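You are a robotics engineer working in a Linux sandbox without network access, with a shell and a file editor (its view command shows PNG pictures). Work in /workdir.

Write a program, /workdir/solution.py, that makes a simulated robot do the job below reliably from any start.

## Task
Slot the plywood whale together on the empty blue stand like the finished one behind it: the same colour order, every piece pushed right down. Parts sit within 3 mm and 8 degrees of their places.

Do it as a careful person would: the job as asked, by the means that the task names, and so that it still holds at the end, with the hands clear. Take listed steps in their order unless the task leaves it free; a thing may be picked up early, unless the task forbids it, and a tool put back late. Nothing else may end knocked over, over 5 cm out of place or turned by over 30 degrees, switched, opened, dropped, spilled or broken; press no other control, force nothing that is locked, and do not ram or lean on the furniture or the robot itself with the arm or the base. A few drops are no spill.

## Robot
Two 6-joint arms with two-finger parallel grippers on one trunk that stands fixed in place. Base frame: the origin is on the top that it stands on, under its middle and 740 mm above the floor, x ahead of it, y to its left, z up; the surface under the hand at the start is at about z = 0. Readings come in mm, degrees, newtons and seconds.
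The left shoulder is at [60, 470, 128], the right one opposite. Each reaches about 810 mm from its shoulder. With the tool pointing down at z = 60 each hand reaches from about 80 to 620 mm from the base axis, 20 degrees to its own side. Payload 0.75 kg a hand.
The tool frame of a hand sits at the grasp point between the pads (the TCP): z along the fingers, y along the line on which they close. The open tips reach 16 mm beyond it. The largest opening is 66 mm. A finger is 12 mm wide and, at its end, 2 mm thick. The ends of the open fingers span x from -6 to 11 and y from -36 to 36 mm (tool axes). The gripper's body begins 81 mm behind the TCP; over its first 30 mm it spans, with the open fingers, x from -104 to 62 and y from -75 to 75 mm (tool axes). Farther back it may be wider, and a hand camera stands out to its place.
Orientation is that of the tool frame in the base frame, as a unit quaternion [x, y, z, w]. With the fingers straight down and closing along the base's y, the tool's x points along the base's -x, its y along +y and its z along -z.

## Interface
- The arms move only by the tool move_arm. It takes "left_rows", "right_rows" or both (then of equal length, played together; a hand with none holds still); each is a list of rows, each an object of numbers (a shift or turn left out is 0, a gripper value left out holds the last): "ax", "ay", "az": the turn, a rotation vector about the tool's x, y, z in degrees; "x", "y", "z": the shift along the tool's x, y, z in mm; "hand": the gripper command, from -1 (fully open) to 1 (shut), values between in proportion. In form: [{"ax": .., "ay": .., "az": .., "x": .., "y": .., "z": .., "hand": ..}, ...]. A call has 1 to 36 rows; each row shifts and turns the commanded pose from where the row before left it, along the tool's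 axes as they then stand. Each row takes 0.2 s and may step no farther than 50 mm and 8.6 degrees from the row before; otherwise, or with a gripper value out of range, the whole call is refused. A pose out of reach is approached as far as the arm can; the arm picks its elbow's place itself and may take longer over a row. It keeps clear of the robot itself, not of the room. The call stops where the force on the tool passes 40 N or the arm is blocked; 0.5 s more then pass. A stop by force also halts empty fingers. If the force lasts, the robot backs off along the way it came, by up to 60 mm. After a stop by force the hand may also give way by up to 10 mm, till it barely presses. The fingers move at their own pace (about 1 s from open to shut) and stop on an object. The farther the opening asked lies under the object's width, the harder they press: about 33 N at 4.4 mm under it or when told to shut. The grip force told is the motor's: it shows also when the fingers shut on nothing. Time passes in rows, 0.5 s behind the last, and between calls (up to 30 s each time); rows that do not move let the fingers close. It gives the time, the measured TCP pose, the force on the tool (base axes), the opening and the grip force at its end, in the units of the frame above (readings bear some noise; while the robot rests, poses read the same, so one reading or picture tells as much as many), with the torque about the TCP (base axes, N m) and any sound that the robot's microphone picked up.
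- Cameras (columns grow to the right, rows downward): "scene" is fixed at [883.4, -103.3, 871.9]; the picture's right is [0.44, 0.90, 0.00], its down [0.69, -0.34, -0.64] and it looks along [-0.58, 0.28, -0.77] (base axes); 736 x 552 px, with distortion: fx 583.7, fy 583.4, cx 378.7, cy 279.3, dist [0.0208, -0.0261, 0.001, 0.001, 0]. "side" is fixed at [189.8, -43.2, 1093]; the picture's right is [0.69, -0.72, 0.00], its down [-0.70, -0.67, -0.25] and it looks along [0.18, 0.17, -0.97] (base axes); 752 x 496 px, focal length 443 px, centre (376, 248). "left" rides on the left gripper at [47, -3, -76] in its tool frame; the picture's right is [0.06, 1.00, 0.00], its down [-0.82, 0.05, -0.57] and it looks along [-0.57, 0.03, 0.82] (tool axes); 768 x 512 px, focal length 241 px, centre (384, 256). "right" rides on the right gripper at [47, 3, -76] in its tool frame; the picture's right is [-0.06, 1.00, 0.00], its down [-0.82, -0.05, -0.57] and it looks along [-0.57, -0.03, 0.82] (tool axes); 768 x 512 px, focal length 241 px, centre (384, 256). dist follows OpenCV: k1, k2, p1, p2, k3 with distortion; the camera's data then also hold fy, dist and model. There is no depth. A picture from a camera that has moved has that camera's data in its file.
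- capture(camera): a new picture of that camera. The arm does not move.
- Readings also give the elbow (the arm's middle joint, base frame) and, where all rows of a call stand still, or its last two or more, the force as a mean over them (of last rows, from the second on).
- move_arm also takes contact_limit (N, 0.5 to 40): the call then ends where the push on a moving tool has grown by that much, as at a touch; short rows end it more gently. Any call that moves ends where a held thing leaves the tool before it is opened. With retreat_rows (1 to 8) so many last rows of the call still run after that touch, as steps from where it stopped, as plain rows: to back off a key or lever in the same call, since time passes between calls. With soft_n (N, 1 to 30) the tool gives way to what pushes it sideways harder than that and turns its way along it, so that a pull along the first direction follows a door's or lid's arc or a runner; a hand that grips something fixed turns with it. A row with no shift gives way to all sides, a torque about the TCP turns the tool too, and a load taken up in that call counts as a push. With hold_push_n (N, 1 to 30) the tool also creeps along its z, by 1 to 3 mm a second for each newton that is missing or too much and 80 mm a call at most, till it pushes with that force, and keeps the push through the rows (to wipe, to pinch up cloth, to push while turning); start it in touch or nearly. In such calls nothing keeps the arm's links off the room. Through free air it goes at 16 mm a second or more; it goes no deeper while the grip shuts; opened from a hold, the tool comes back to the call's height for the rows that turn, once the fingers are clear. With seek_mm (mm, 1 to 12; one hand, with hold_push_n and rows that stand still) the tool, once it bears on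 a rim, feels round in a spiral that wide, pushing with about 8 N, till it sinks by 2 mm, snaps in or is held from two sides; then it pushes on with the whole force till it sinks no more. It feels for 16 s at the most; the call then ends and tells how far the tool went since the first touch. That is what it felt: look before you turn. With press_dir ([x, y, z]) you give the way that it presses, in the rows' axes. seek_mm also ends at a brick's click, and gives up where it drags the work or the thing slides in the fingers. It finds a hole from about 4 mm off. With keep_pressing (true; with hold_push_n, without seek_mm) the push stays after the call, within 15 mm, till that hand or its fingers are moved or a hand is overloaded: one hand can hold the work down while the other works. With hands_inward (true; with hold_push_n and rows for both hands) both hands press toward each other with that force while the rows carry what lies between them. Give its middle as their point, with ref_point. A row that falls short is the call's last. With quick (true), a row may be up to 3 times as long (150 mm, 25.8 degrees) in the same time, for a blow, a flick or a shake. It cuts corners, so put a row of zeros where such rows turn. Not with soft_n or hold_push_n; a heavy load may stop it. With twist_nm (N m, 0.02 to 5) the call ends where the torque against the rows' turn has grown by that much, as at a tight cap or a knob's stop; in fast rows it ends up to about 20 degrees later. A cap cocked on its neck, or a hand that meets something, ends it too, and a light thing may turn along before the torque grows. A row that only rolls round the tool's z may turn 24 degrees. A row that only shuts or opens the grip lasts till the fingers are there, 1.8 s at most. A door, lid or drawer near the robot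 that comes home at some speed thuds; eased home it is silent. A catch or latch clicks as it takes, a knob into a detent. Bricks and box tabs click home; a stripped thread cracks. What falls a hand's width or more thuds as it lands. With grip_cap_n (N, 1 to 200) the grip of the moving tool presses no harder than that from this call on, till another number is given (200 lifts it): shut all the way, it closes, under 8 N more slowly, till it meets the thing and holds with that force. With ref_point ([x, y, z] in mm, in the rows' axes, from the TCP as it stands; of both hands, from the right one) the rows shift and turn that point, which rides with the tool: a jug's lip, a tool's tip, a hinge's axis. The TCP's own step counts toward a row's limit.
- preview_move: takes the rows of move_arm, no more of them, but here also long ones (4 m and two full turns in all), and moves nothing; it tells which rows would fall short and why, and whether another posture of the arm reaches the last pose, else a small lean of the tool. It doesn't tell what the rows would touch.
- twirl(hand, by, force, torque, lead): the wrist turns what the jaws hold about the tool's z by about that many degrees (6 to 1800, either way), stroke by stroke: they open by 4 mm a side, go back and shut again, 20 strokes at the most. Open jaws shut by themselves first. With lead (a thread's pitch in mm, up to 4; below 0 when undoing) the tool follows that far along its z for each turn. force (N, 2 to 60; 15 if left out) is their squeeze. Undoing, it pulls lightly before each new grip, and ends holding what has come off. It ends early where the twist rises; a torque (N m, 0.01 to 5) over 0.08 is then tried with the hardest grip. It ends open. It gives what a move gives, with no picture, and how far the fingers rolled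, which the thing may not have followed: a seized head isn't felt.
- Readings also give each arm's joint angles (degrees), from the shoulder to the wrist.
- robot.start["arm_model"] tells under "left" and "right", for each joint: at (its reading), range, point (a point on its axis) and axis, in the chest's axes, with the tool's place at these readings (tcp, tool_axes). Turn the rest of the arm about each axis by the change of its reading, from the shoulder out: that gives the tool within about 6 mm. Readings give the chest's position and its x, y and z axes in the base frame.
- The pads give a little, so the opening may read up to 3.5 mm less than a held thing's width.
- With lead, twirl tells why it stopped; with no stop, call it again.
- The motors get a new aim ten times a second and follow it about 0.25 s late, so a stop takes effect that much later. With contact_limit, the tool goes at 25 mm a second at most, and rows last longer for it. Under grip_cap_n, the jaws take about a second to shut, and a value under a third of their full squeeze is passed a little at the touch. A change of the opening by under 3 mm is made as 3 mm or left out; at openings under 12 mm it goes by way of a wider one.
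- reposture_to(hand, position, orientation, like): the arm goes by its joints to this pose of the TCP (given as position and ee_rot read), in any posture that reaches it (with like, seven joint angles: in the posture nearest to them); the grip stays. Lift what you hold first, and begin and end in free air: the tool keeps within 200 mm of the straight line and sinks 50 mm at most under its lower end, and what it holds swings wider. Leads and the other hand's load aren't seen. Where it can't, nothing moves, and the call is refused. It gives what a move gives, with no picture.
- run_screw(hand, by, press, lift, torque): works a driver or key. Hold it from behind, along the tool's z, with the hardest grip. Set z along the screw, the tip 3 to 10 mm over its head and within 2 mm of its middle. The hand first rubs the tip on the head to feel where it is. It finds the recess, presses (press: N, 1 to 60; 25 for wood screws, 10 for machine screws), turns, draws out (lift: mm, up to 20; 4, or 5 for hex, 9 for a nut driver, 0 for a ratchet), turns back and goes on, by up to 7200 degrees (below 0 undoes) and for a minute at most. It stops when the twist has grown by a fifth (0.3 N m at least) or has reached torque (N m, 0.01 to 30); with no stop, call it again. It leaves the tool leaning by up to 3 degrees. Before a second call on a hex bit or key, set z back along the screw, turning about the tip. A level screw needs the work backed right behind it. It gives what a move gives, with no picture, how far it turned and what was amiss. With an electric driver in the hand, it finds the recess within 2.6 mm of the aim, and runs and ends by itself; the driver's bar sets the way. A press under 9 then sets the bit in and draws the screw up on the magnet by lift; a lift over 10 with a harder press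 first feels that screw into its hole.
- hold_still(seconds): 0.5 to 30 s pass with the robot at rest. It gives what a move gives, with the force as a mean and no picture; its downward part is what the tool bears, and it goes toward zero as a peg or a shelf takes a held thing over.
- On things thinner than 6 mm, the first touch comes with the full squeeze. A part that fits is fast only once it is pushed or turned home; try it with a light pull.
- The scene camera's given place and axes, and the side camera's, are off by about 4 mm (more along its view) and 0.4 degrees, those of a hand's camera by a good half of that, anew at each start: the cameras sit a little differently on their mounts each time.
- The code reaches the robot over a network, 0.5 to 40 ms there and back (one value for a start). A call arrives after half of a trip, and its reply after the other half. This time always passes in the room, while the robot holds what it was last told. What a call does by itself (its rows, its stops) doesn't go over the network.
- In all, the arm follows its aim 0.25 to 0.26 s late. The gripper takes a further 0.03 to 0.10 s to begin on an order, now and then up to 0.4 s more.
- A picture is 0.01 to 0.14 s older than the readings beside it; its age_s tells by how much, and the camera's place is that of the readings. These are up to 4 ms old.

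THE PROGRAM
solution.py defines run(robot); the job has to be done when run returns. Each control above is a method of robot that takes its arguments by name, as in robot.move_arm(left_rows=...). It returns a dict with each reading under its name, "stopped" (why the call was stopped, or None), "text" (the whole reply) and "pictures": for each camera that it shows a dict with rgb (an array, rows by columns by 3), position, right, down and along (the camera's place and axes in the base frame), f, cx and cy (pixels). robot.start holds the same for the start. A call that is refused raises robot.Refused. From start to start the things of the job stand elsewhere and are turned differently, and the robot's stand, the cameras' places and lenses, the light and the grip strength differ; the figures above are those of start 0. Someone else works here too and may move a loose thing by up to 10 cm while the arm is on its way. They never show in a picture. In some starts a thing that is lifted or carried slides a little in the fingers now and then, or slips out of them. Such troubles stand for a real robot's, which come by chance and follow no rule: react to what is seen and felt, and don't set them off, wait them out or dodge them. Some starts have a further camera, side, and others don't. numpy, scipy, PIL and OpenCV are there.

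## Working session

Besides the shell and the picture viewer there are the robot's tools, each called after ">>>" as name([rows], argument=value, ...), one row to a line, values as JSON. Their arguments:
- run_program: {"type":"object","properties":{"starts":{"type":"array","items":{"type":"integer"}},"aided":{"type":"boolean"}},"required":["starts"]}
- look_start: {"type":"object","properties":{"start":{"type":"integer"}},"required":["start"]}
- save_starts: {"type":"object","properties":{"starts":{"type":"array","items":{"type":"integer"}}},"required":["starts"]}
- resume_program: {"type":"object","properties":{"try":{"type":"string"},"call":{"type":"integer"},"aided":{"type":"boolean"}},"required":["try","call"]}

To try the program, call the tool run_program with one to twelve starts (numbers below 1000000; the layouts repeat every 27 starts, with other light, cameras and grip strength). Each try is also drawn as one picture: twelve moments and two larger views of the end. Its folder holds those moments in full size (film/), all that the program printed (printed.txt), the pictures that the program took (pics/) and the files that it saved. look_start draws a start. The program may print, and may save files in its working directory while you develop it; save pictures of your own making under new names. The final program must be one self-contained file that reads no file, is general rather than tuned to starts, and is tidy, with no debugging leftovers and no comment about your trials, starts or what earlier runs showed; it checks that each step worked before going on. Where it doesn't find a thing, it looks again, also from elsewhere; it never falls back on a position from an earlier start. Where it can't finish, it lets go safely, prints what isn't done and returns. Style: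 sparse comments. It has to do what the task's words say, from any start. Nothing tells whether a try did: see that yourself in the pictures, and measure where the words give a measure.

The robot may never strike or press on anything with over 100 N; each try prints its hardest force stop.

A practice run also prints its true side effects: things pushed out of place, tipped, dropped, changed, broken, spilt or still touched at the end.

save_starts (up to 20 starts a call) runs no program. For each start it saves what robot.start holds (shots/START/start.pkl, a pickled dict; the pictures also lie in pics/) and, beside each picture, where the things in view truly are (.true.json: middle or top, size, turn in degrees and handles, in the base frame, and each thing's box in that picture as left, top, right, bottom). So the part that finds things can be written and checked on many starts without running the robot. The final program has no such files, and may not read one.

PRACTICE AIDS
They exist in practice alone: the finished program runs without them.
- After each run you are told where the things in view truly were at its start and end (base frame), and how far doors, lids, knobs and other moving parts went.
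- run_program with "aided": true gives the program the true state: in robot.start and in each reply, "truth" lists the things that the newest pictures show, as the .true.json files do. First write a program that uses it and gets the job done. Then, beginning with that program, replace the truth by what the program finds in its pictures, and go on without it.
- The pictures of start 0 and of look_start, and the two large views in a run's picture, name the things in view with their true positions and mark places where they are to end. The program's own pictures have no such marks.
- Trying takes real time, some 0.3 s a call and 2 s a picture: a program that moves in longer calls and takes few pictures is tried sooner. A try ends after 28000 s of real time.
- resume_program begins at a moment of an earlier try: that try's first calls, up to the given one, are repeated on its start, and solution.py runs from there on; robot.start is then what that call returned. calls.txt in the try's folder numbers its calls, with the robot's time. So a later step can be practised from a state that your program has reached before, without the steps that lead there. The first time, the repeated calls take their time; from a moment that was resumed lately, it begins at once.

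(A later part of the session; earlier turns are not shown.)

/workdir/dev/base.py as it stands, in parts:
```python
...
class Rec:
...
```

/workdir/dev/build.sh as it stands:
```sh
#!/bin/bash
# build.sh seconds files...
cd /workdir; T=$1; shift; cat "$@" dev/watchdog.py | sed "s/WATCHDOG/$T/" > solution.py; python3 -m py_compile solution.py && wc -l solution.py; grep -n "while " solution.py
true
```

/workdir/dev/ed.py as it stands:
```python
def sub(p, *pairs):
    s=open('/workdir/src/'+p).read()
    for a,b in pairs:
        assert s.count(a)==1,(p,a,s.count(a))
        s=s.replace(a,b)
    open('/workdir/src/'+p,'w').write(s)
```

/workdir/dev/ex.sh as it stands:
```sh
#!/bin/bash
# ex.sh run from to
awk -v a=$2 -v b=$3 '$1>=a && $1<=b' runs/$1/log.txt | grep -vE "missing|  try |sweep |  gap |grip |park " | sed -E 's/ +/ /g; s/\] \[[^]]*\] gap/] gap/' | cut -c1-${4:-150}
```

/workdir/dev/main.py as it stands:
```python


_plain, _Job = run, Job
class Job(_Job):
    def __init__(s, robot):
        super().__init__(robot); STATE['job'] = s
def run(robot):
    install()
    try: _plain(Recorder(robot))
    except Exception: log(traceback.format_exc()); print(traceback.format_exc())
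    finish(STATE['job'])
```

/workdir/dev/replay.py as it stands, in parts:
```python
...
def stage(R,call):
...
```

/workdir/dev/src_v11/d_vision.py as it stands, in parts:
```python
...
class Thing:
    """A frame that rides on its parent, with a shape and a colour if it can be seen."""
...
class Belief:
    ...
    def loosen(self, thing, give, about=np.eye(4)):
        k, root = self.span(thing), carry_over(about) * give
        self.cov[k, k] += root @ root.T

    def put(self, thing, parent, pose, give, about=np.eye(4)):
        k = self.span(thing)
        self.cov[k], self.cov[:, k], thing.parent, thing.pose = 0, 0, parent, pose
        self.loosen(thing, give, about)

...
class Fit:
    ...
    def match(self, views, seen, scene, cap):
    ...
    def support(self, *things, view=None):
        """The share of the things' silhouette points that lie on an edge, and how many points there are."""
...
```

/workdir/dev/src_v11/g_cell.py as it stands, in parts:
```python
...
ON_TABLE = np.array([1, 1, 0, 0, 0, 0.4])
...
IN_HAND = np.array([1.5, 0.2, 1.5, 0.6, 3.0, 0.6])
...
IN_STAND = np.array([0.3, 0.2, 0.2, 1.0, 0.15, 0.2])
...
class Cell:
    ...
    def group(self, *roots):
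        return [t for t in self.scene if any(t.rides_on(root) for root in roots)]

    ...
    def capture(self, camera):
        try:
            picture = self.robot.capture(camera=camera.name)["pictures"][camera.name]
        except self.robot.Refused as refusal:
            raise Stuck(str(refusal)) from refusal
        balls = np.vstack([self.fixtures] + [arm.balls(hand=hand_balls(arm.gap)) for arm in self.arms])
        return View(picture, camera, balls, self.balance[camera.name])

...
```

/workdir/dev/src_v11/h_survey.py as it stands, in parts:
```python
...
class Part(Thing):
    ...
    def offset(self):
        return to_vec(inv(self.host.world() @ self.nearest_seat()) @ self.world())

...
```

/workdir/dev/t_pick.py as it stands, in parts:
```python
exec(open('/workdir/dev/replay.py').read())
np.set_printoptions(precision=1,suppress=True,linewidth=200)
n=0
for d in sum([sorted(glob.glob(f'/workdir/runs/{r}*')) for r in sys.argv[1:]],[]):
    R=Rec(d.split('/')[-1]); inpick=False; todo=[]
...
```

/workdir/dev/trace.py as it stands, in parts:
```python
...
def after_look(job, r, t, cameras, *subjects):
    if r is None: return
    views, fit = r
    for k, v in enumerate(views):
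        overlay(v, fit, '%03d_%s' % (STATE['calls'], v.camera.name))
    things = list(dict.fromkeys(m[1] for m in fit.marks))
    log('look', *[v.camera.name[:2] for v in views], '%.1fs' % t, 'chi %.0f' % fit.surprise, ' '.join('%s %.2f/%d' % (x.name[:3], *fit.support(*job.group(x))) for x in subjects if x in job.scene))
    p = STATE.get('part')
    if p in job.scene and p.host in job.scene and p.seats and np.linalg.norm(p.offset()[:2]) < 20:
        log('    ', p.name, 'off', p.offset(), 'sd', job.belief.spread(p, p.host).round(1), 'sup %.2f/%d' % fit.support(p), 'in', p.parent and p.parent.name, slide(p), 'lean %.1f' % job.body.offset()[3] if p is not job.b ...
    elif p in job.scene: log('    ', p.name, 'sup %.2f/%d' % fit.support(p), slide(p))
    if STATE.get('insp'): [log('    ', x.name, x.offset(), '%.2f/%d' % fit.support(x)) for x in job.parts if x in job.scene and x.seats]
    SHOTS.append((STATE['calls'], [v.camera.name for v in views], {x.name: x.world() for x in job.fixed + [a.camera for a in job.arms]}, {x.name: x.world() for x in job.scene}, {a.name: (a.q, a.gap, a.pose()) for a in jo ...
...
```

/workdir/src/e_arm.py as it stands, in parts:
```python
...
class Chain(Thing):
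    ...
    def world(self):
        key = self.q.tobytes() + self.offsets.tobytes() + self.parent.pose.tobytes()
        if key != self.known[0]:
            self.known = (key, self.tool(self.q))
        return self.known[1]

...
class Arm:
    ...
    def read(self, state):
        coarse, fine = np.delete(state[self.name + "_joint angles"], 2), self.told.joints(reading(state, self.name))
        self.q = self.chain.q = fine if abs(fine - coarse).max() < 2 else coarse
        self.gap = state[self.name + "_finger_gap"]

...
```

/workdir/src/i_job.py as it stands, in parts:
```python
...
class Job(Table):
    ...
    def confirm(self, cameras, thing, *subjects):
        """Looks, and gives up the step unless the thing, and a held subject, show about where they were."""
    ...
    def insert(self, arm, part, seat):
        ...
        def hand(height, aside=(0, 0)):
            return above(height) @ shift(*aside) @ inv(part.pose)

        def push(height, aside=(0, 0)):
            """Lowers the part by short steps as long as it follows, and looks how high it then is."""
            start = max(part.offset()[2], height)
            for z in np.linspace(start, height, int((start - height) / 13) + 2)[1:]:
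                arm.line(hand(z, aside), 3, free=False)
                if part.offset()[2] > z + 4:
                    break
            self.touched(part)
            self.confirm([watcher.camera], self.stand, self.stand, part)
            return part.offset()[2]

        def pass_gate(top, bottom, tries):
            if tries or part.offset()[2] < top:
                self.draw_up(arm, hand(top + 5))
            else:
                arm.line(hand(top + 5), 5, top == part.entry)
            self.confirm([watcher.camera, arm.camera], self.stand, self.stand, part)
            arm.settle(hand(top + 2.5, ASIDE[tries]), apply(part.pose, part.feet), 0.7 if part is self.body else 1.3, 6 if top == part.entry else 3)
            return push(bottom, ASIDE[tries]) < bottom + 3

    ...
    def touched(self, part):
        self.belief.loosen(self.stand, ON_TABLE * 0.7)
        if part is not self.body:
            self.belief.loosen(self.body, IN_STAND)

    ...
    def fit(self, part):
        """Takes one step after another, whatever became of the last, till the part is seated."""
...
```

View /workdir/dev/a.png

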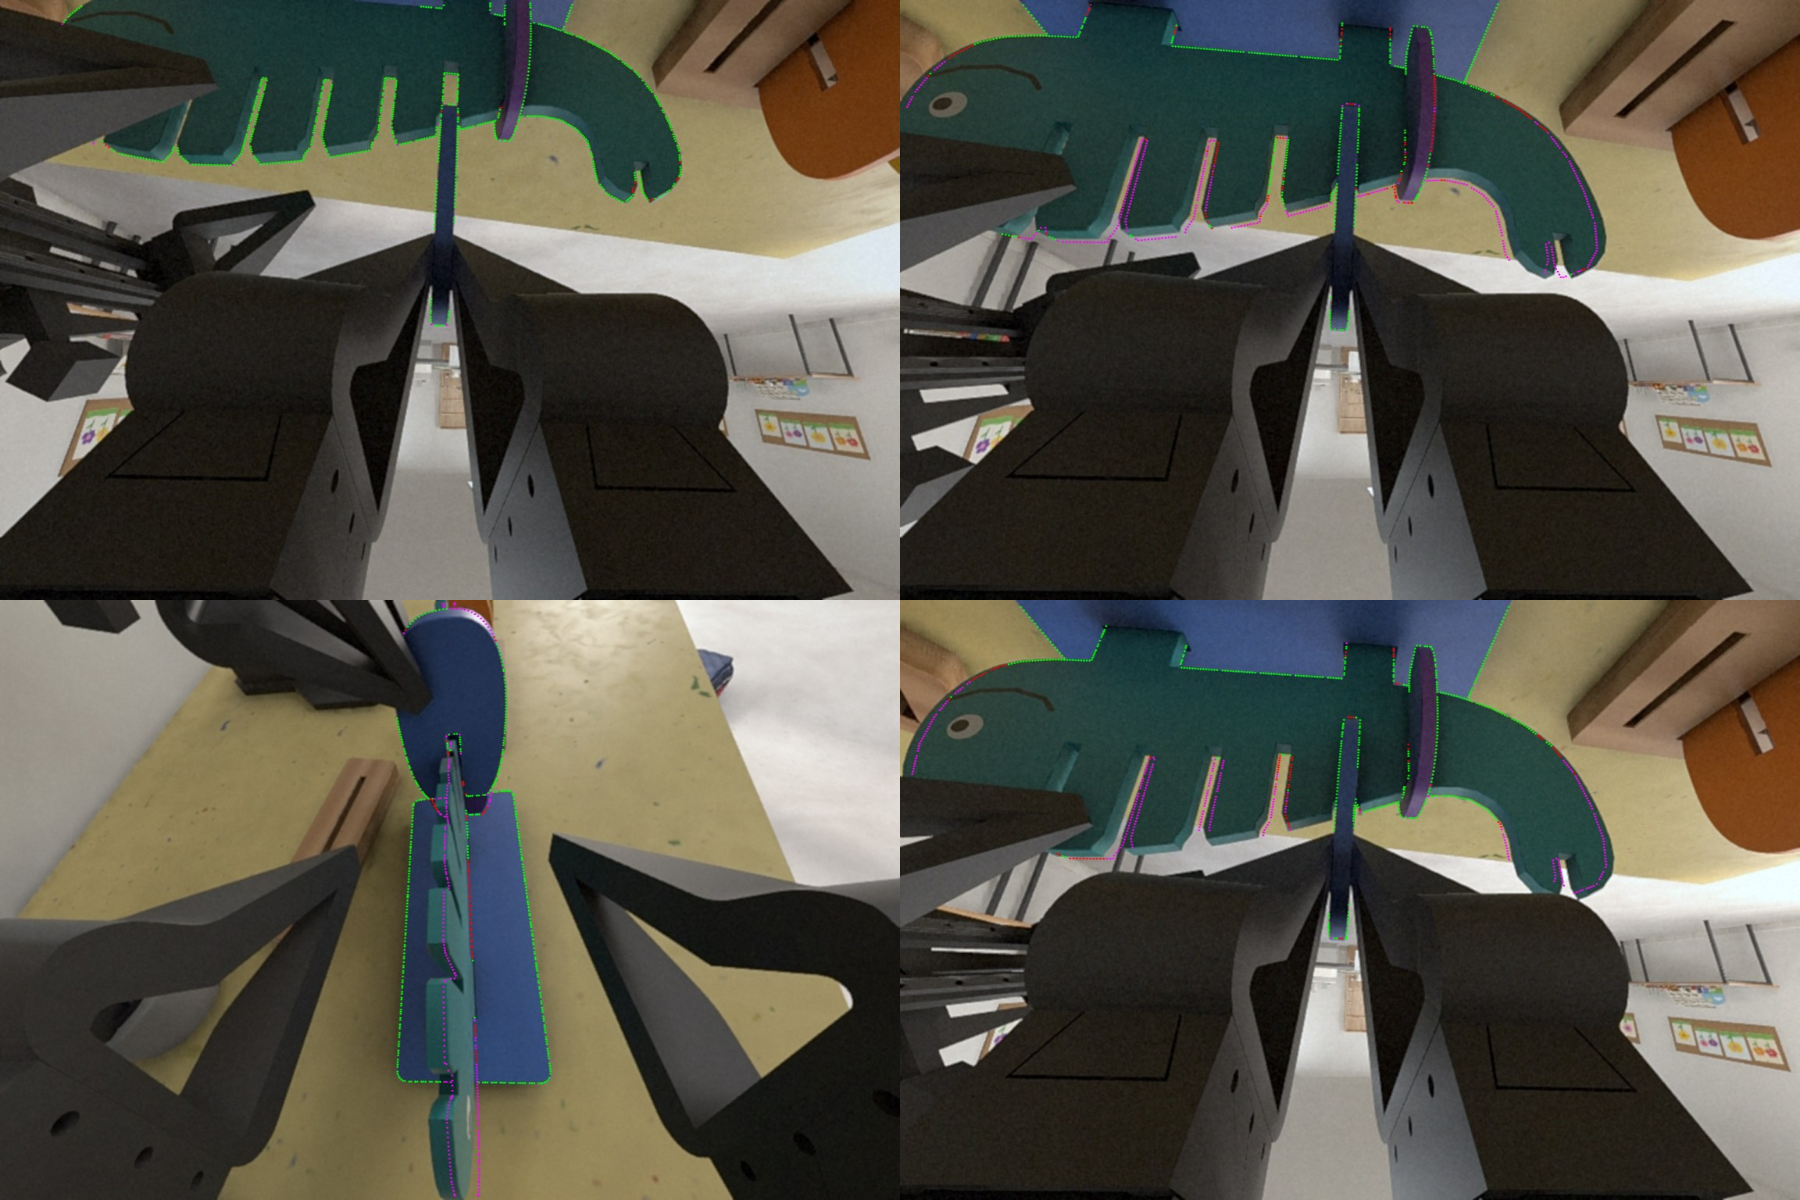

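```bash
cd /workdir && cat > dev/t_lean.py <<'EOF'
exec(open('/workdir/dev/replay.py').read())
np.set_printoptions(precision=1,suppress=True,linewidth=200)
for d in sum([sorted(glob.glob(f'/workdir/runs/{r}*')) for r in sys.argv[1:]],[]):
    R=Rec(d.split('/')[-1]); L=R.text.splitlines()
    for i,line in enumerate(L):
        m=re.match(r' *(\d+) +look (\w\w) (\w\w) .* sta (\S+)/',line)
        if not m or float(m[4])>0.62 or 'sc' in (m[2],m[3]) or 'hand' not in L[i+1] or 'lean' not in L[i+1]: continue
        call=int(m[1]); out=[]
        for sd in (1.0,1.5,2.0):
            job,cams,part=stage(R,call)
            if job.stand not in job.scene: break
            B=job.belief; B.put(part,Thing('x',None,part.world()),np.eye(4),IN_HAND)
            for c in cams: B.loosen(c,(.8,.8,.8,.25,.25,.25))
            l0=job.body.offset()[3]
            B.loosen(job.stand,ON_TABLE*.7); B.loosen(job.body,IN_STAND*[1,1,1,sd,1,1])
            views=[job.capture(c) for c in cams]; fit=job.match(views,[job.stand,part])
            out.append('%.1f %.2f'%(job.body.offset()[3],fit.support(*job.group(job.stand))[0]))
        print(d[-10:],call,part.name,m[4],'lean %.1f'%l0,'->',' | '.join(out),flush=True)
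EOF
timeout 570 python3 dev/t_lean.py 032 028
```

```text
start50005 286 yellow rib 0.62 lean 1.3 -> 0.1 0.90 | 0.1 0.90 | 0.1 0.90
start50005 293 yellow rib 0.34 lean -1.7 -> -0.0 0.90 | 0.0 0.90 | 0.0 0.90
start50005 409 red rib 0.57 lean -1.5 -> 0.0 0.86 | 0.1 0.86 | 0.1 0.86
start50908 157 blue rib 0.44 lean -2.2 -> -0.4 0.95 | -0.4 0.95 | -0.4 0.95
start50908 165 blue rib 0.44 lean -2.2 -> -0.1 0.95 | -0.0 0.95 | -0.0 0.95
start50908 173 blue rib 0.49 lean -1.9 -> -0.1 0.95 | -0.1 0.95 | -0.1 0.95
start51510 130 blue rib 0.45 lean 1.8 -> -0.1 0.96 | -0.2 0.96 | -0.2 0.96
start51510 139 blue rib 0.46 lean 1.6 -> -0.1 0.95 | -0.1 0.95 | -0.1 0.95
start51510 147 blue rib 0.50 lean 1.9 -> 0.3 0.94 | 0.3 0.94 | 0.3 0.94
start51510 156 blue rib 0.50 lean 1.5 -> 0.0 0.95 | 0.0 0.95 | -0.0 0.95
start51510 166 blue rib 0.54 lean 0.1 -> -1.5 0.96 | -1.5 0.96 | -1.5 0.96
start51811 115 purple rib 0.51 lean 2.5 -> 0.2 0.92 | 0.2 0.92 | 0.1 0.91
start51811 295 orange rib 0.59 lean -1.7 -> -0.4 0.90 | -0.4 0.90 | -0.4 0.90
start52112 116 purple rib 0.37 lean 1.9 -> 0.1 0.97 | 0.0 0.97 | 0.0 0.97
start52413 388 spout 0.62 lean -1.7 -> -1.9 0.80 | -1.9 0.80 | -1.9 0.80
start52413 396 spout 0.55 lean 1.9 -> 1.2 0.84 | 1.2 0.84 | 1.2 0.84
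start40506 181 blue rib 0.19 lean -1.7 -> -3.1 0.68 | -3.2 0.71 | -3.4 0.79
start40506 192 blue rib 0.58 lean -1.3 -> -0.1 0.88 | -0.0 0.88 | -0.0 0.88
start41411 357 spout 0.62 lean 1.9 -> 0.9 0.73 | 0.9 0.73 | 0.9 0.73
start42588 261 yellow rib 0.62 lean -1.1 -> 0.1 0.84 | 0.1 0.83 | 0.1 0.83
start43487 290 orange rib 0.56 lean 1.9 -> 2.0 0.78 | 2.0 0.77 | 2.0 0.77
```

```bash
cd /workdir && dev/ex.sh 032_start52714 140 185 190; dev/ex.sh 032_start51209 296 320 190
```

```text
140 > l 25 free miss [ 0.9 1.3 -0.9] gap 4.9 F [1. 1. 1.] q [ 99 7 93 -39 86 99]
140 watch right blue rib
143 > r 38 free miss [-1.5 -0.5 -2.8] gap 66.1 F [ 2. 2. -3.] q [ 46 15 123 93 65 21]
145 look ri le 0.3s chi 4 sta 0.96/1191 blu 0.95/218
145 blue rib off [ 1.16 0.92 100.5 0.16 -0.06 0.3 ] sd [0.3 0.2 0.2 0.2 0.6 0.3] sup 0.95/218 in left hand [-1.1 -0. -0.6 -0.1 -0. -0.2] lean 0.1
146 > l 5 free miss [ 0.1 -1.1 -0.5] gap 4.9 F [ 0. -2. 0.] q [ 99 8 96 -39 83 101]
148 look ri le 0.3s chi 2 sta 0.95/1316 blu 0.95/258
148 blue rib off [ 0.57 -1.06 81.68 -0.01 -0.12 0.17] sd [0.3 0.2 0.3 0.2 0.6 0.3] sup 0.95/258 in left hand [-1.2 -0. -0.6 -0.2 -0.1 -0.3] lean 0.1
149 > l 3 free miss [-0.1 -1.7 0.7] gap 4.9 F [-1. -7. 2.] q [ 97 7 96 -36 82 99]
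150 > l 2 free miss [-0.3 0.4 0.2] gap 4.9 F [-0. -2. -0.] q [ 97 6 96 -36 82 99]
151 > l 5 push miss [0.2 0.7 0.6] gap 4.9 F [ 0. 1. -0.] q [ 97 7 98 -36 80 100]
152 look ri 0.2s chi 1 sta 0.95/552 blu 0.96/156
152 blue rib off [ 0.89 4.02 70.76 -0.2 3.05 -0.13] sd [0.6 0.8 0.6 0.6 0.7 0.6] sup 0.96/156 in left hand [-0.9 -0. -0.8 -0.3 -0.1 -0.4] lean 0.1
153 > l 7 push miss [0.9 1.1 1.4] gap 4.9 F [1. 4. 0.] q [ 99 9 101 -40 78 105]
155 look ri le 0.3s chi 5 sta 0.92/1430 blu 0.95/216
155 blue rib off [ 1.62 0.31 45.19 -0.2 -0.29 -0.08] sd [0.4 0.2 0.2 0.2 0.6 0.4] sup 0.95/216 in left hand [-0.8 -0. 0. -0.1 -0.4 -0.3] lean 0.1
156 > l 3 free miss [-0.8 -0.8 0.8] gap 4.9 F [-2. -4. -0.] q [ 97 8 101 -37 77 103]
157 > l 2 free miss [-0.3 -0.6 0.9] gap 4.9 F [-1. -0. -0.] q [ 97 8 101 -37 77 103]
158 > l 4 push miss [-0.1 -0.1 0.7] gap 4.9 F [ 1. 2. -0.] q [ 97 9 102 -37 75 104]
159 > l 5 push miss [ 0.1 -0.3 1.5] gap 4.9 F [-0. 0. -0.] q [ 97 9 103 -37 74 105]
160 look ri 0.9s chi 1 sta 0.30/549 blu 0.70/102
160 blue rib off [-0.04 2.48 26.88 -0.41 3.6 0.23] sd [1.1 0.9 0.4 0.6 1.2 0.7] sup 0.70/102 in left hand [-1.3 -0. -0.2 -0.1 0.6 -0.3] lean 0.4
160 forget stand
160 STUCK the stand isn't where it was
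160 recover
162 > r 8 push miss [-0.9 -1.3 2.2] gap 66.1 F [ 0. -0. 0.] q [ 41 12 125 88 69 22]
163 > r 17 push miss [-0.7 -1.8 0.2] gap 66.1 F [-1. -0. -2.] q [ 41 0 119 81 71 41]
164 > l 1 push miss [0.1 0. 0. ] gap 4.9 F [-1. -4. -0.] q [ 97 10 102 -37 74 105]
166 > l 6 free miss [-0.3 -1.5 0.1] gap 13.7 F [-1. -7. 1.] q [100 8 99 -36 81 104]
167 > l 28 free miss [0.6 1. 1.6] gap 13.7 F [-0. 0. -1.] q [ 5 -35 115 0 80 0]
168 > r 26 free miss [ 0.6 -1.4 1.5] gap 66.1 F [ 1. -0. 1.] q [ 4 -35 115 0 80 -1]
168 survey blue rib
169 look sc 0.6s chi 1 rai 0.78/115 blo 0.93/279 blo 0.67/90 mod 0.91/146
169 blue rib sup 0.00/0 
169 plan blue rib
169 0.4s left 30@16,60 w6 None 
169 pick left blue rib
172 > l 39 free miss [ 0.1 -0.6 0.6] gap 65.7 F [ 4. -6. 3.] q [ 62 23 61 29 113 -117]
174 look le sc 7.7s chi 7 rai 0.89/92 blo 0.89/590 blo 0.79/228 mod 0.65/167 sta 0.96/1133 blu 0.98/262
174 blue rib off [ 0.01 0.05 0.99 0.06 -0.14 0.99] sd [0.3 0.2 0.5 0.2 0.5 0.4] sup 0.98/262 in body lean 0.2
174 STUCK the blue rib has moved
174 recover
176 > l 39 free miss [1.9 0.7 0.4] gap 65.7 F [2. 1. 2.] q [ 5 -35 115 0 80 0]
176 fit green rib
176 plan green rib
176 0.6s left 30@16,72 w6 None 
176 pick left green rib
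178 > l 37 free miss [-1. 0.2 -1.7] gap 65.7 F [ 0. -1. -1.] q [ 47 -32 132 24 102 -130]
180 look le sc 3.3s chi 2 rai 0.87/91 blo 0.93/729 blo 0.66/92 mod 0.62/97 sta 0.96/410 gre 1.00/131
180 green rib sup 1.00/131 
182 > l 8 free miss [-0.1 -0.9 1.4] gap 22.0 F [ 2. -2. -1.] q [ 47 -27 142 24 88 -136]
183 look le 0.2s chi 3 rai 0.00/0 blo 0.88/565 blo 0.00/0 mod 0.00/0 sta 0.89/36 gre 0.98/123
183 green rib sup 0.98/123 
183 take left green rib
184 > l 5 free miss [-1. 0.4 -0. ] gap 22.0 F [-0. 0. 0.] q [ 49 -26 146 25 83 -136]
185 > l 5 free miss [-1.1 0.8 -0.3] gap 22.0 F [-0. -1. 2.] q [ 51 -26 148 26 79 -136]
296 > l 5 free miss [-1.1 -0.7 -0.6] gap 21.6 F [-0. 2. 0.] q [ 94 -9 141 -56 73 129]
297 > l 6 free miss [-0.2 0.5 -0.6] gap 21.6 F [ 1. 1. -1.] q [ 91 -7 142 -58 70 130]
299 > l 6 push miss [ 0.1 -0.1 -0.3] gap 4.9 F [ 0. 2. -2.] q [ 91 -11 140 -56 73 125]
300 > l 4 free miss [-0.4 -0.5 -0.8] gap 4.9 F [ 0. -1. -1.] q [ 91 -16 136 -54 78 118]
300 plan orange rib
300 0.2s right 50@-18,81 w6 [172. -82. 265. -8. -9. 85.] crowd 0.0
300 hand_over orange rib right
301 > r 31 free miss [ 0.8 -0.1 2.3] gap 14.0 F [ 0. -1. -1.] q [ 5 -35 114 0 80 0]
303 > l 36 free miss [ 1. -0.7 2.6] gap 4.9 F [ 0. -5. 4.] q [ 78 8 69 5 56 -23]
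303 watch right orange rib
305 > r 27 free miss [-0.1 0.2 -1.3] gap 66.0 F [-0. 0. -1.] q [ 39 12 81 67 108 101]
306 look ri 0.2s chi 0 ora 0.98/231
306 orange rib sup 0.98/231 [ 9. 0. 9.8 -0. 6.7 -0. ]
306 STUCK the orange rib has moved
306 recover
308 > r 27 free miss [-0.1 -0.4 -1.3] gap 66.0 F [-0. 0. -0.] q [ 5 -35 115 0 80 0]
309 > l 32 free miss [0.5 2. 0.6] gap 4.9 F [-1. 0. -2.] q [ 5 -35 115 0 80 0]
309 plan orange rib
309 0.2s right -10@-14,91 w6 [383. -25. 191. -4. -20. 120.] crowd 0.0
309 hand_over orange rib right
310 > l 30 free miss [-2. -1.6 0.5] gap 4.9 F [ 2. -5. 1.] q [ 65 13 77 -22 43 6]
310 watch right orange rib
312 > r 39 free miss [ 1.4 -0.4 1.4] gap 66.0 F [ 0. -2. 0.] q [ 77 0 120 -94 43 -15]
313 look ri 0.1s chi 0 ora 0.92/209
313 orange rib sup 0.92/209 [ 8.9 0.1 9.4 -0.1 6.4 0.2]
316 > r 55 free miss [ 1.3 0.6 -3.2] gap 22.6 F [-3. -3. -5.] q [ 49 16 54 10 88 112]
317 look ri 0.0s chi 0 ora 0.96/72
317 orange rib sup 0.96/72 [9.5 0. 9.6 0.1 7.2 0.3]
317 take right orange rib
318 > r 4 free miss [-0.3 1. 2.4] gap 22.6 F [ 1. 1. -1.] q [ 49 16 58 12 84 111]
319 > r 6 free miss [-0.1 -0.5 2. ] gap 22.6 F [2. 1. 2.] q [ 49 16 60 11 81 112]
```

```bash
cd /workdir && python3 - <<'EOF'
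import sys; sys.path.insert(0,'dev')
from ed import sub
sub('i_job.py',
("""        def push(height, aside=(0, 0)):""","""        def check(*cameras):
            self.touched(part)
            self.confirm(cameras, self.stand, self.stand, part)

        def push(height, aside=(0, 0)):"""),
("""            self.touched(part)
            self.confirm([watcher.camera], self.stand, self.stand, part)
""","""            check(watcher.camera)
"""),
("""                arm.line(hand(top + 5), 5, top == part.entry)
            self.confirm([watcher.camera, arm.camera], self.stand, self.stand, part)
""","""                arm.line(hand(top + 5), 5, top == part.entry)
            check(watcher.camera, arm.camera)
"""),
("""        self.confirm([watcher.camera, arm.camera], self.stand, self.stand, part)
        part.tumbled = False""","""        check(watcher.camera, arm.camera)
        part.tumbled = False"""))
EOF
sed -n 180,245p src/i_job.py; rm -rf dev/src_v12; cp -r src dev/src_v12; dev/mk.sh 5000 && for n in 8 19; do (timeout 280 python3 dev/mock.py $n --blind | tail -3) & done; wait; python3 -c "print([n%27 for n in (60021,60320,60619,60918,61220,61519,61819,62120,62420,62721,63021,63321)])"
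```

```text
    def insert(self, arm, part, seat):
        def above(height):
            return part.host.world() @ shift(z=height) @ seat

        def hand(height, aside=(0, 0)):
            return above(height) @ shift(*aside) @ inv(part.pose)

        def check(*cameras):
            self.touched(part)
            self.confirm(cameras, self.stand, self.stand, part)

        def push(height, aside=(0, 0)):
            """Lowers the part by short steps as long as it follows, and looks how high it then is."""
            start = max(part.offset()[2], height)
            for z in np.linspace(start, height, int((start - height) / 13) + 2)[1:]:
                arm.line(hand(z, aside), 3, free=False)
                if part.offset()[2] > z + 4:
                    break
            check(watcher.camera)
            return part.offset()[2]

        def pass_gate(top, bottom, tries):
            if tries or part.offset()[2] < top:
                self.draw_up(arm, hand(top + 5))
            else:
                arm.line(hand(top + 5), 5, top == part.entry)
            check(watcher.camera, arm.camera)
            arm.settle(hand(top + 2.5, ASIDE[tries]), apply(part.pose, part.feet), 0.7 if part is self.body else 1.3, 6 if top == part.entry else 3)
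            return push(bottom, ASIDE[tries]) < bottom + 3

        watcher = arm.other
        if not part.meshed():
            self.go(arm, arm.chain.joints(hand(part.entry + 22)))
        self.watch(watcher, part, [above(part.entry + 10), above(0)])
        check(watcher.camera, arm.camera)
        part.tumbled = False
        for top, bottom in part.gates:
            if part.offset()[2] > bottom + 3 and not any(pass_gate(top, bottom, k) for k in range(len(ASIDE))):
                raise Stuck(f"the {part.name} doesn't go in")
        for beyond, enough in ((4, 1.2), (8, 2.2), (11, 2.2)):
            if push(-beyond) < enough:
                break
        self.leave_in_slot(arm)
        self.look([watcher.camera, arm.camera], self.stand, part)

    def draw_up(self, arm, goal):
        """A piece is held so lightly that it turns in the fingers rather than wedge and take the whale along."""
        try:
            arm.squeeze(FULL_GRIP if arm.load is self.body else LIGHT_GRIP)
            arm.line(goal, 4, free=False)
        finally:
            arm.squeeze(FULL_GRIP)

    def touched(self, part):
        self.belief.loosen(self.stand, ON_TABLE * 0.7)
        if part is not self.body:
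            self.belief.loosen(self.body, IN_STAND)

    def leave_in_slot(self, arm):
        part, height = arm.load, arm.load.offset()[2]
        arm.relax()
        self.belief.put(part, part.host, shift(z=height if height > 2.2 else 0) @ part.nearest_seat(), IN_SLOT)
        self.touched(part)
        arm.load = None
        arm.grip(LET_GO)
2094 solution.py
4:and cameras are off their readings. One hand carries a part while the other's camera watches it go in.
1610:    """Builds the whale: one hand holds a part while the other's camera watches it go in."""
The whale is finished.
real 41 cpu 41 calls 261
calls 261 rows 2982 pics 141 time 40.86510133743286
The whale is finished.
real 45 cpu 45 calls 253
calls 253 rows 2902 pics 139 time 44.883704662323
[0, 2, 4, 6, 11, 13, 16, 20, 23, 0, 3, 6]
```

```bash
cd /workdir && ls && wc -l src/*.py solution.py && cat dev/mk.sh && diff -r src dev/src_v12 && echo same
```

```text
__pycache__
dev
pics
runs
shots
solution.py
src
start0
    61 src/a_geom.py
   112 src/b_shape.py
    65 src/c_kit.py
   407 src/d_vision.py
   356 src/e_arm.py
   119 src/f_plan.py
   190 src/g_cell.py
   279 src/h_survey.py
   389 src/i_job.py
  2094 solution.py
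  4072 total
#!/bin/bash
cd /workdir; dev/build.sh ${1:-3000} src/[a-i]_*.py dev/trace.py dev/main.py
same
```

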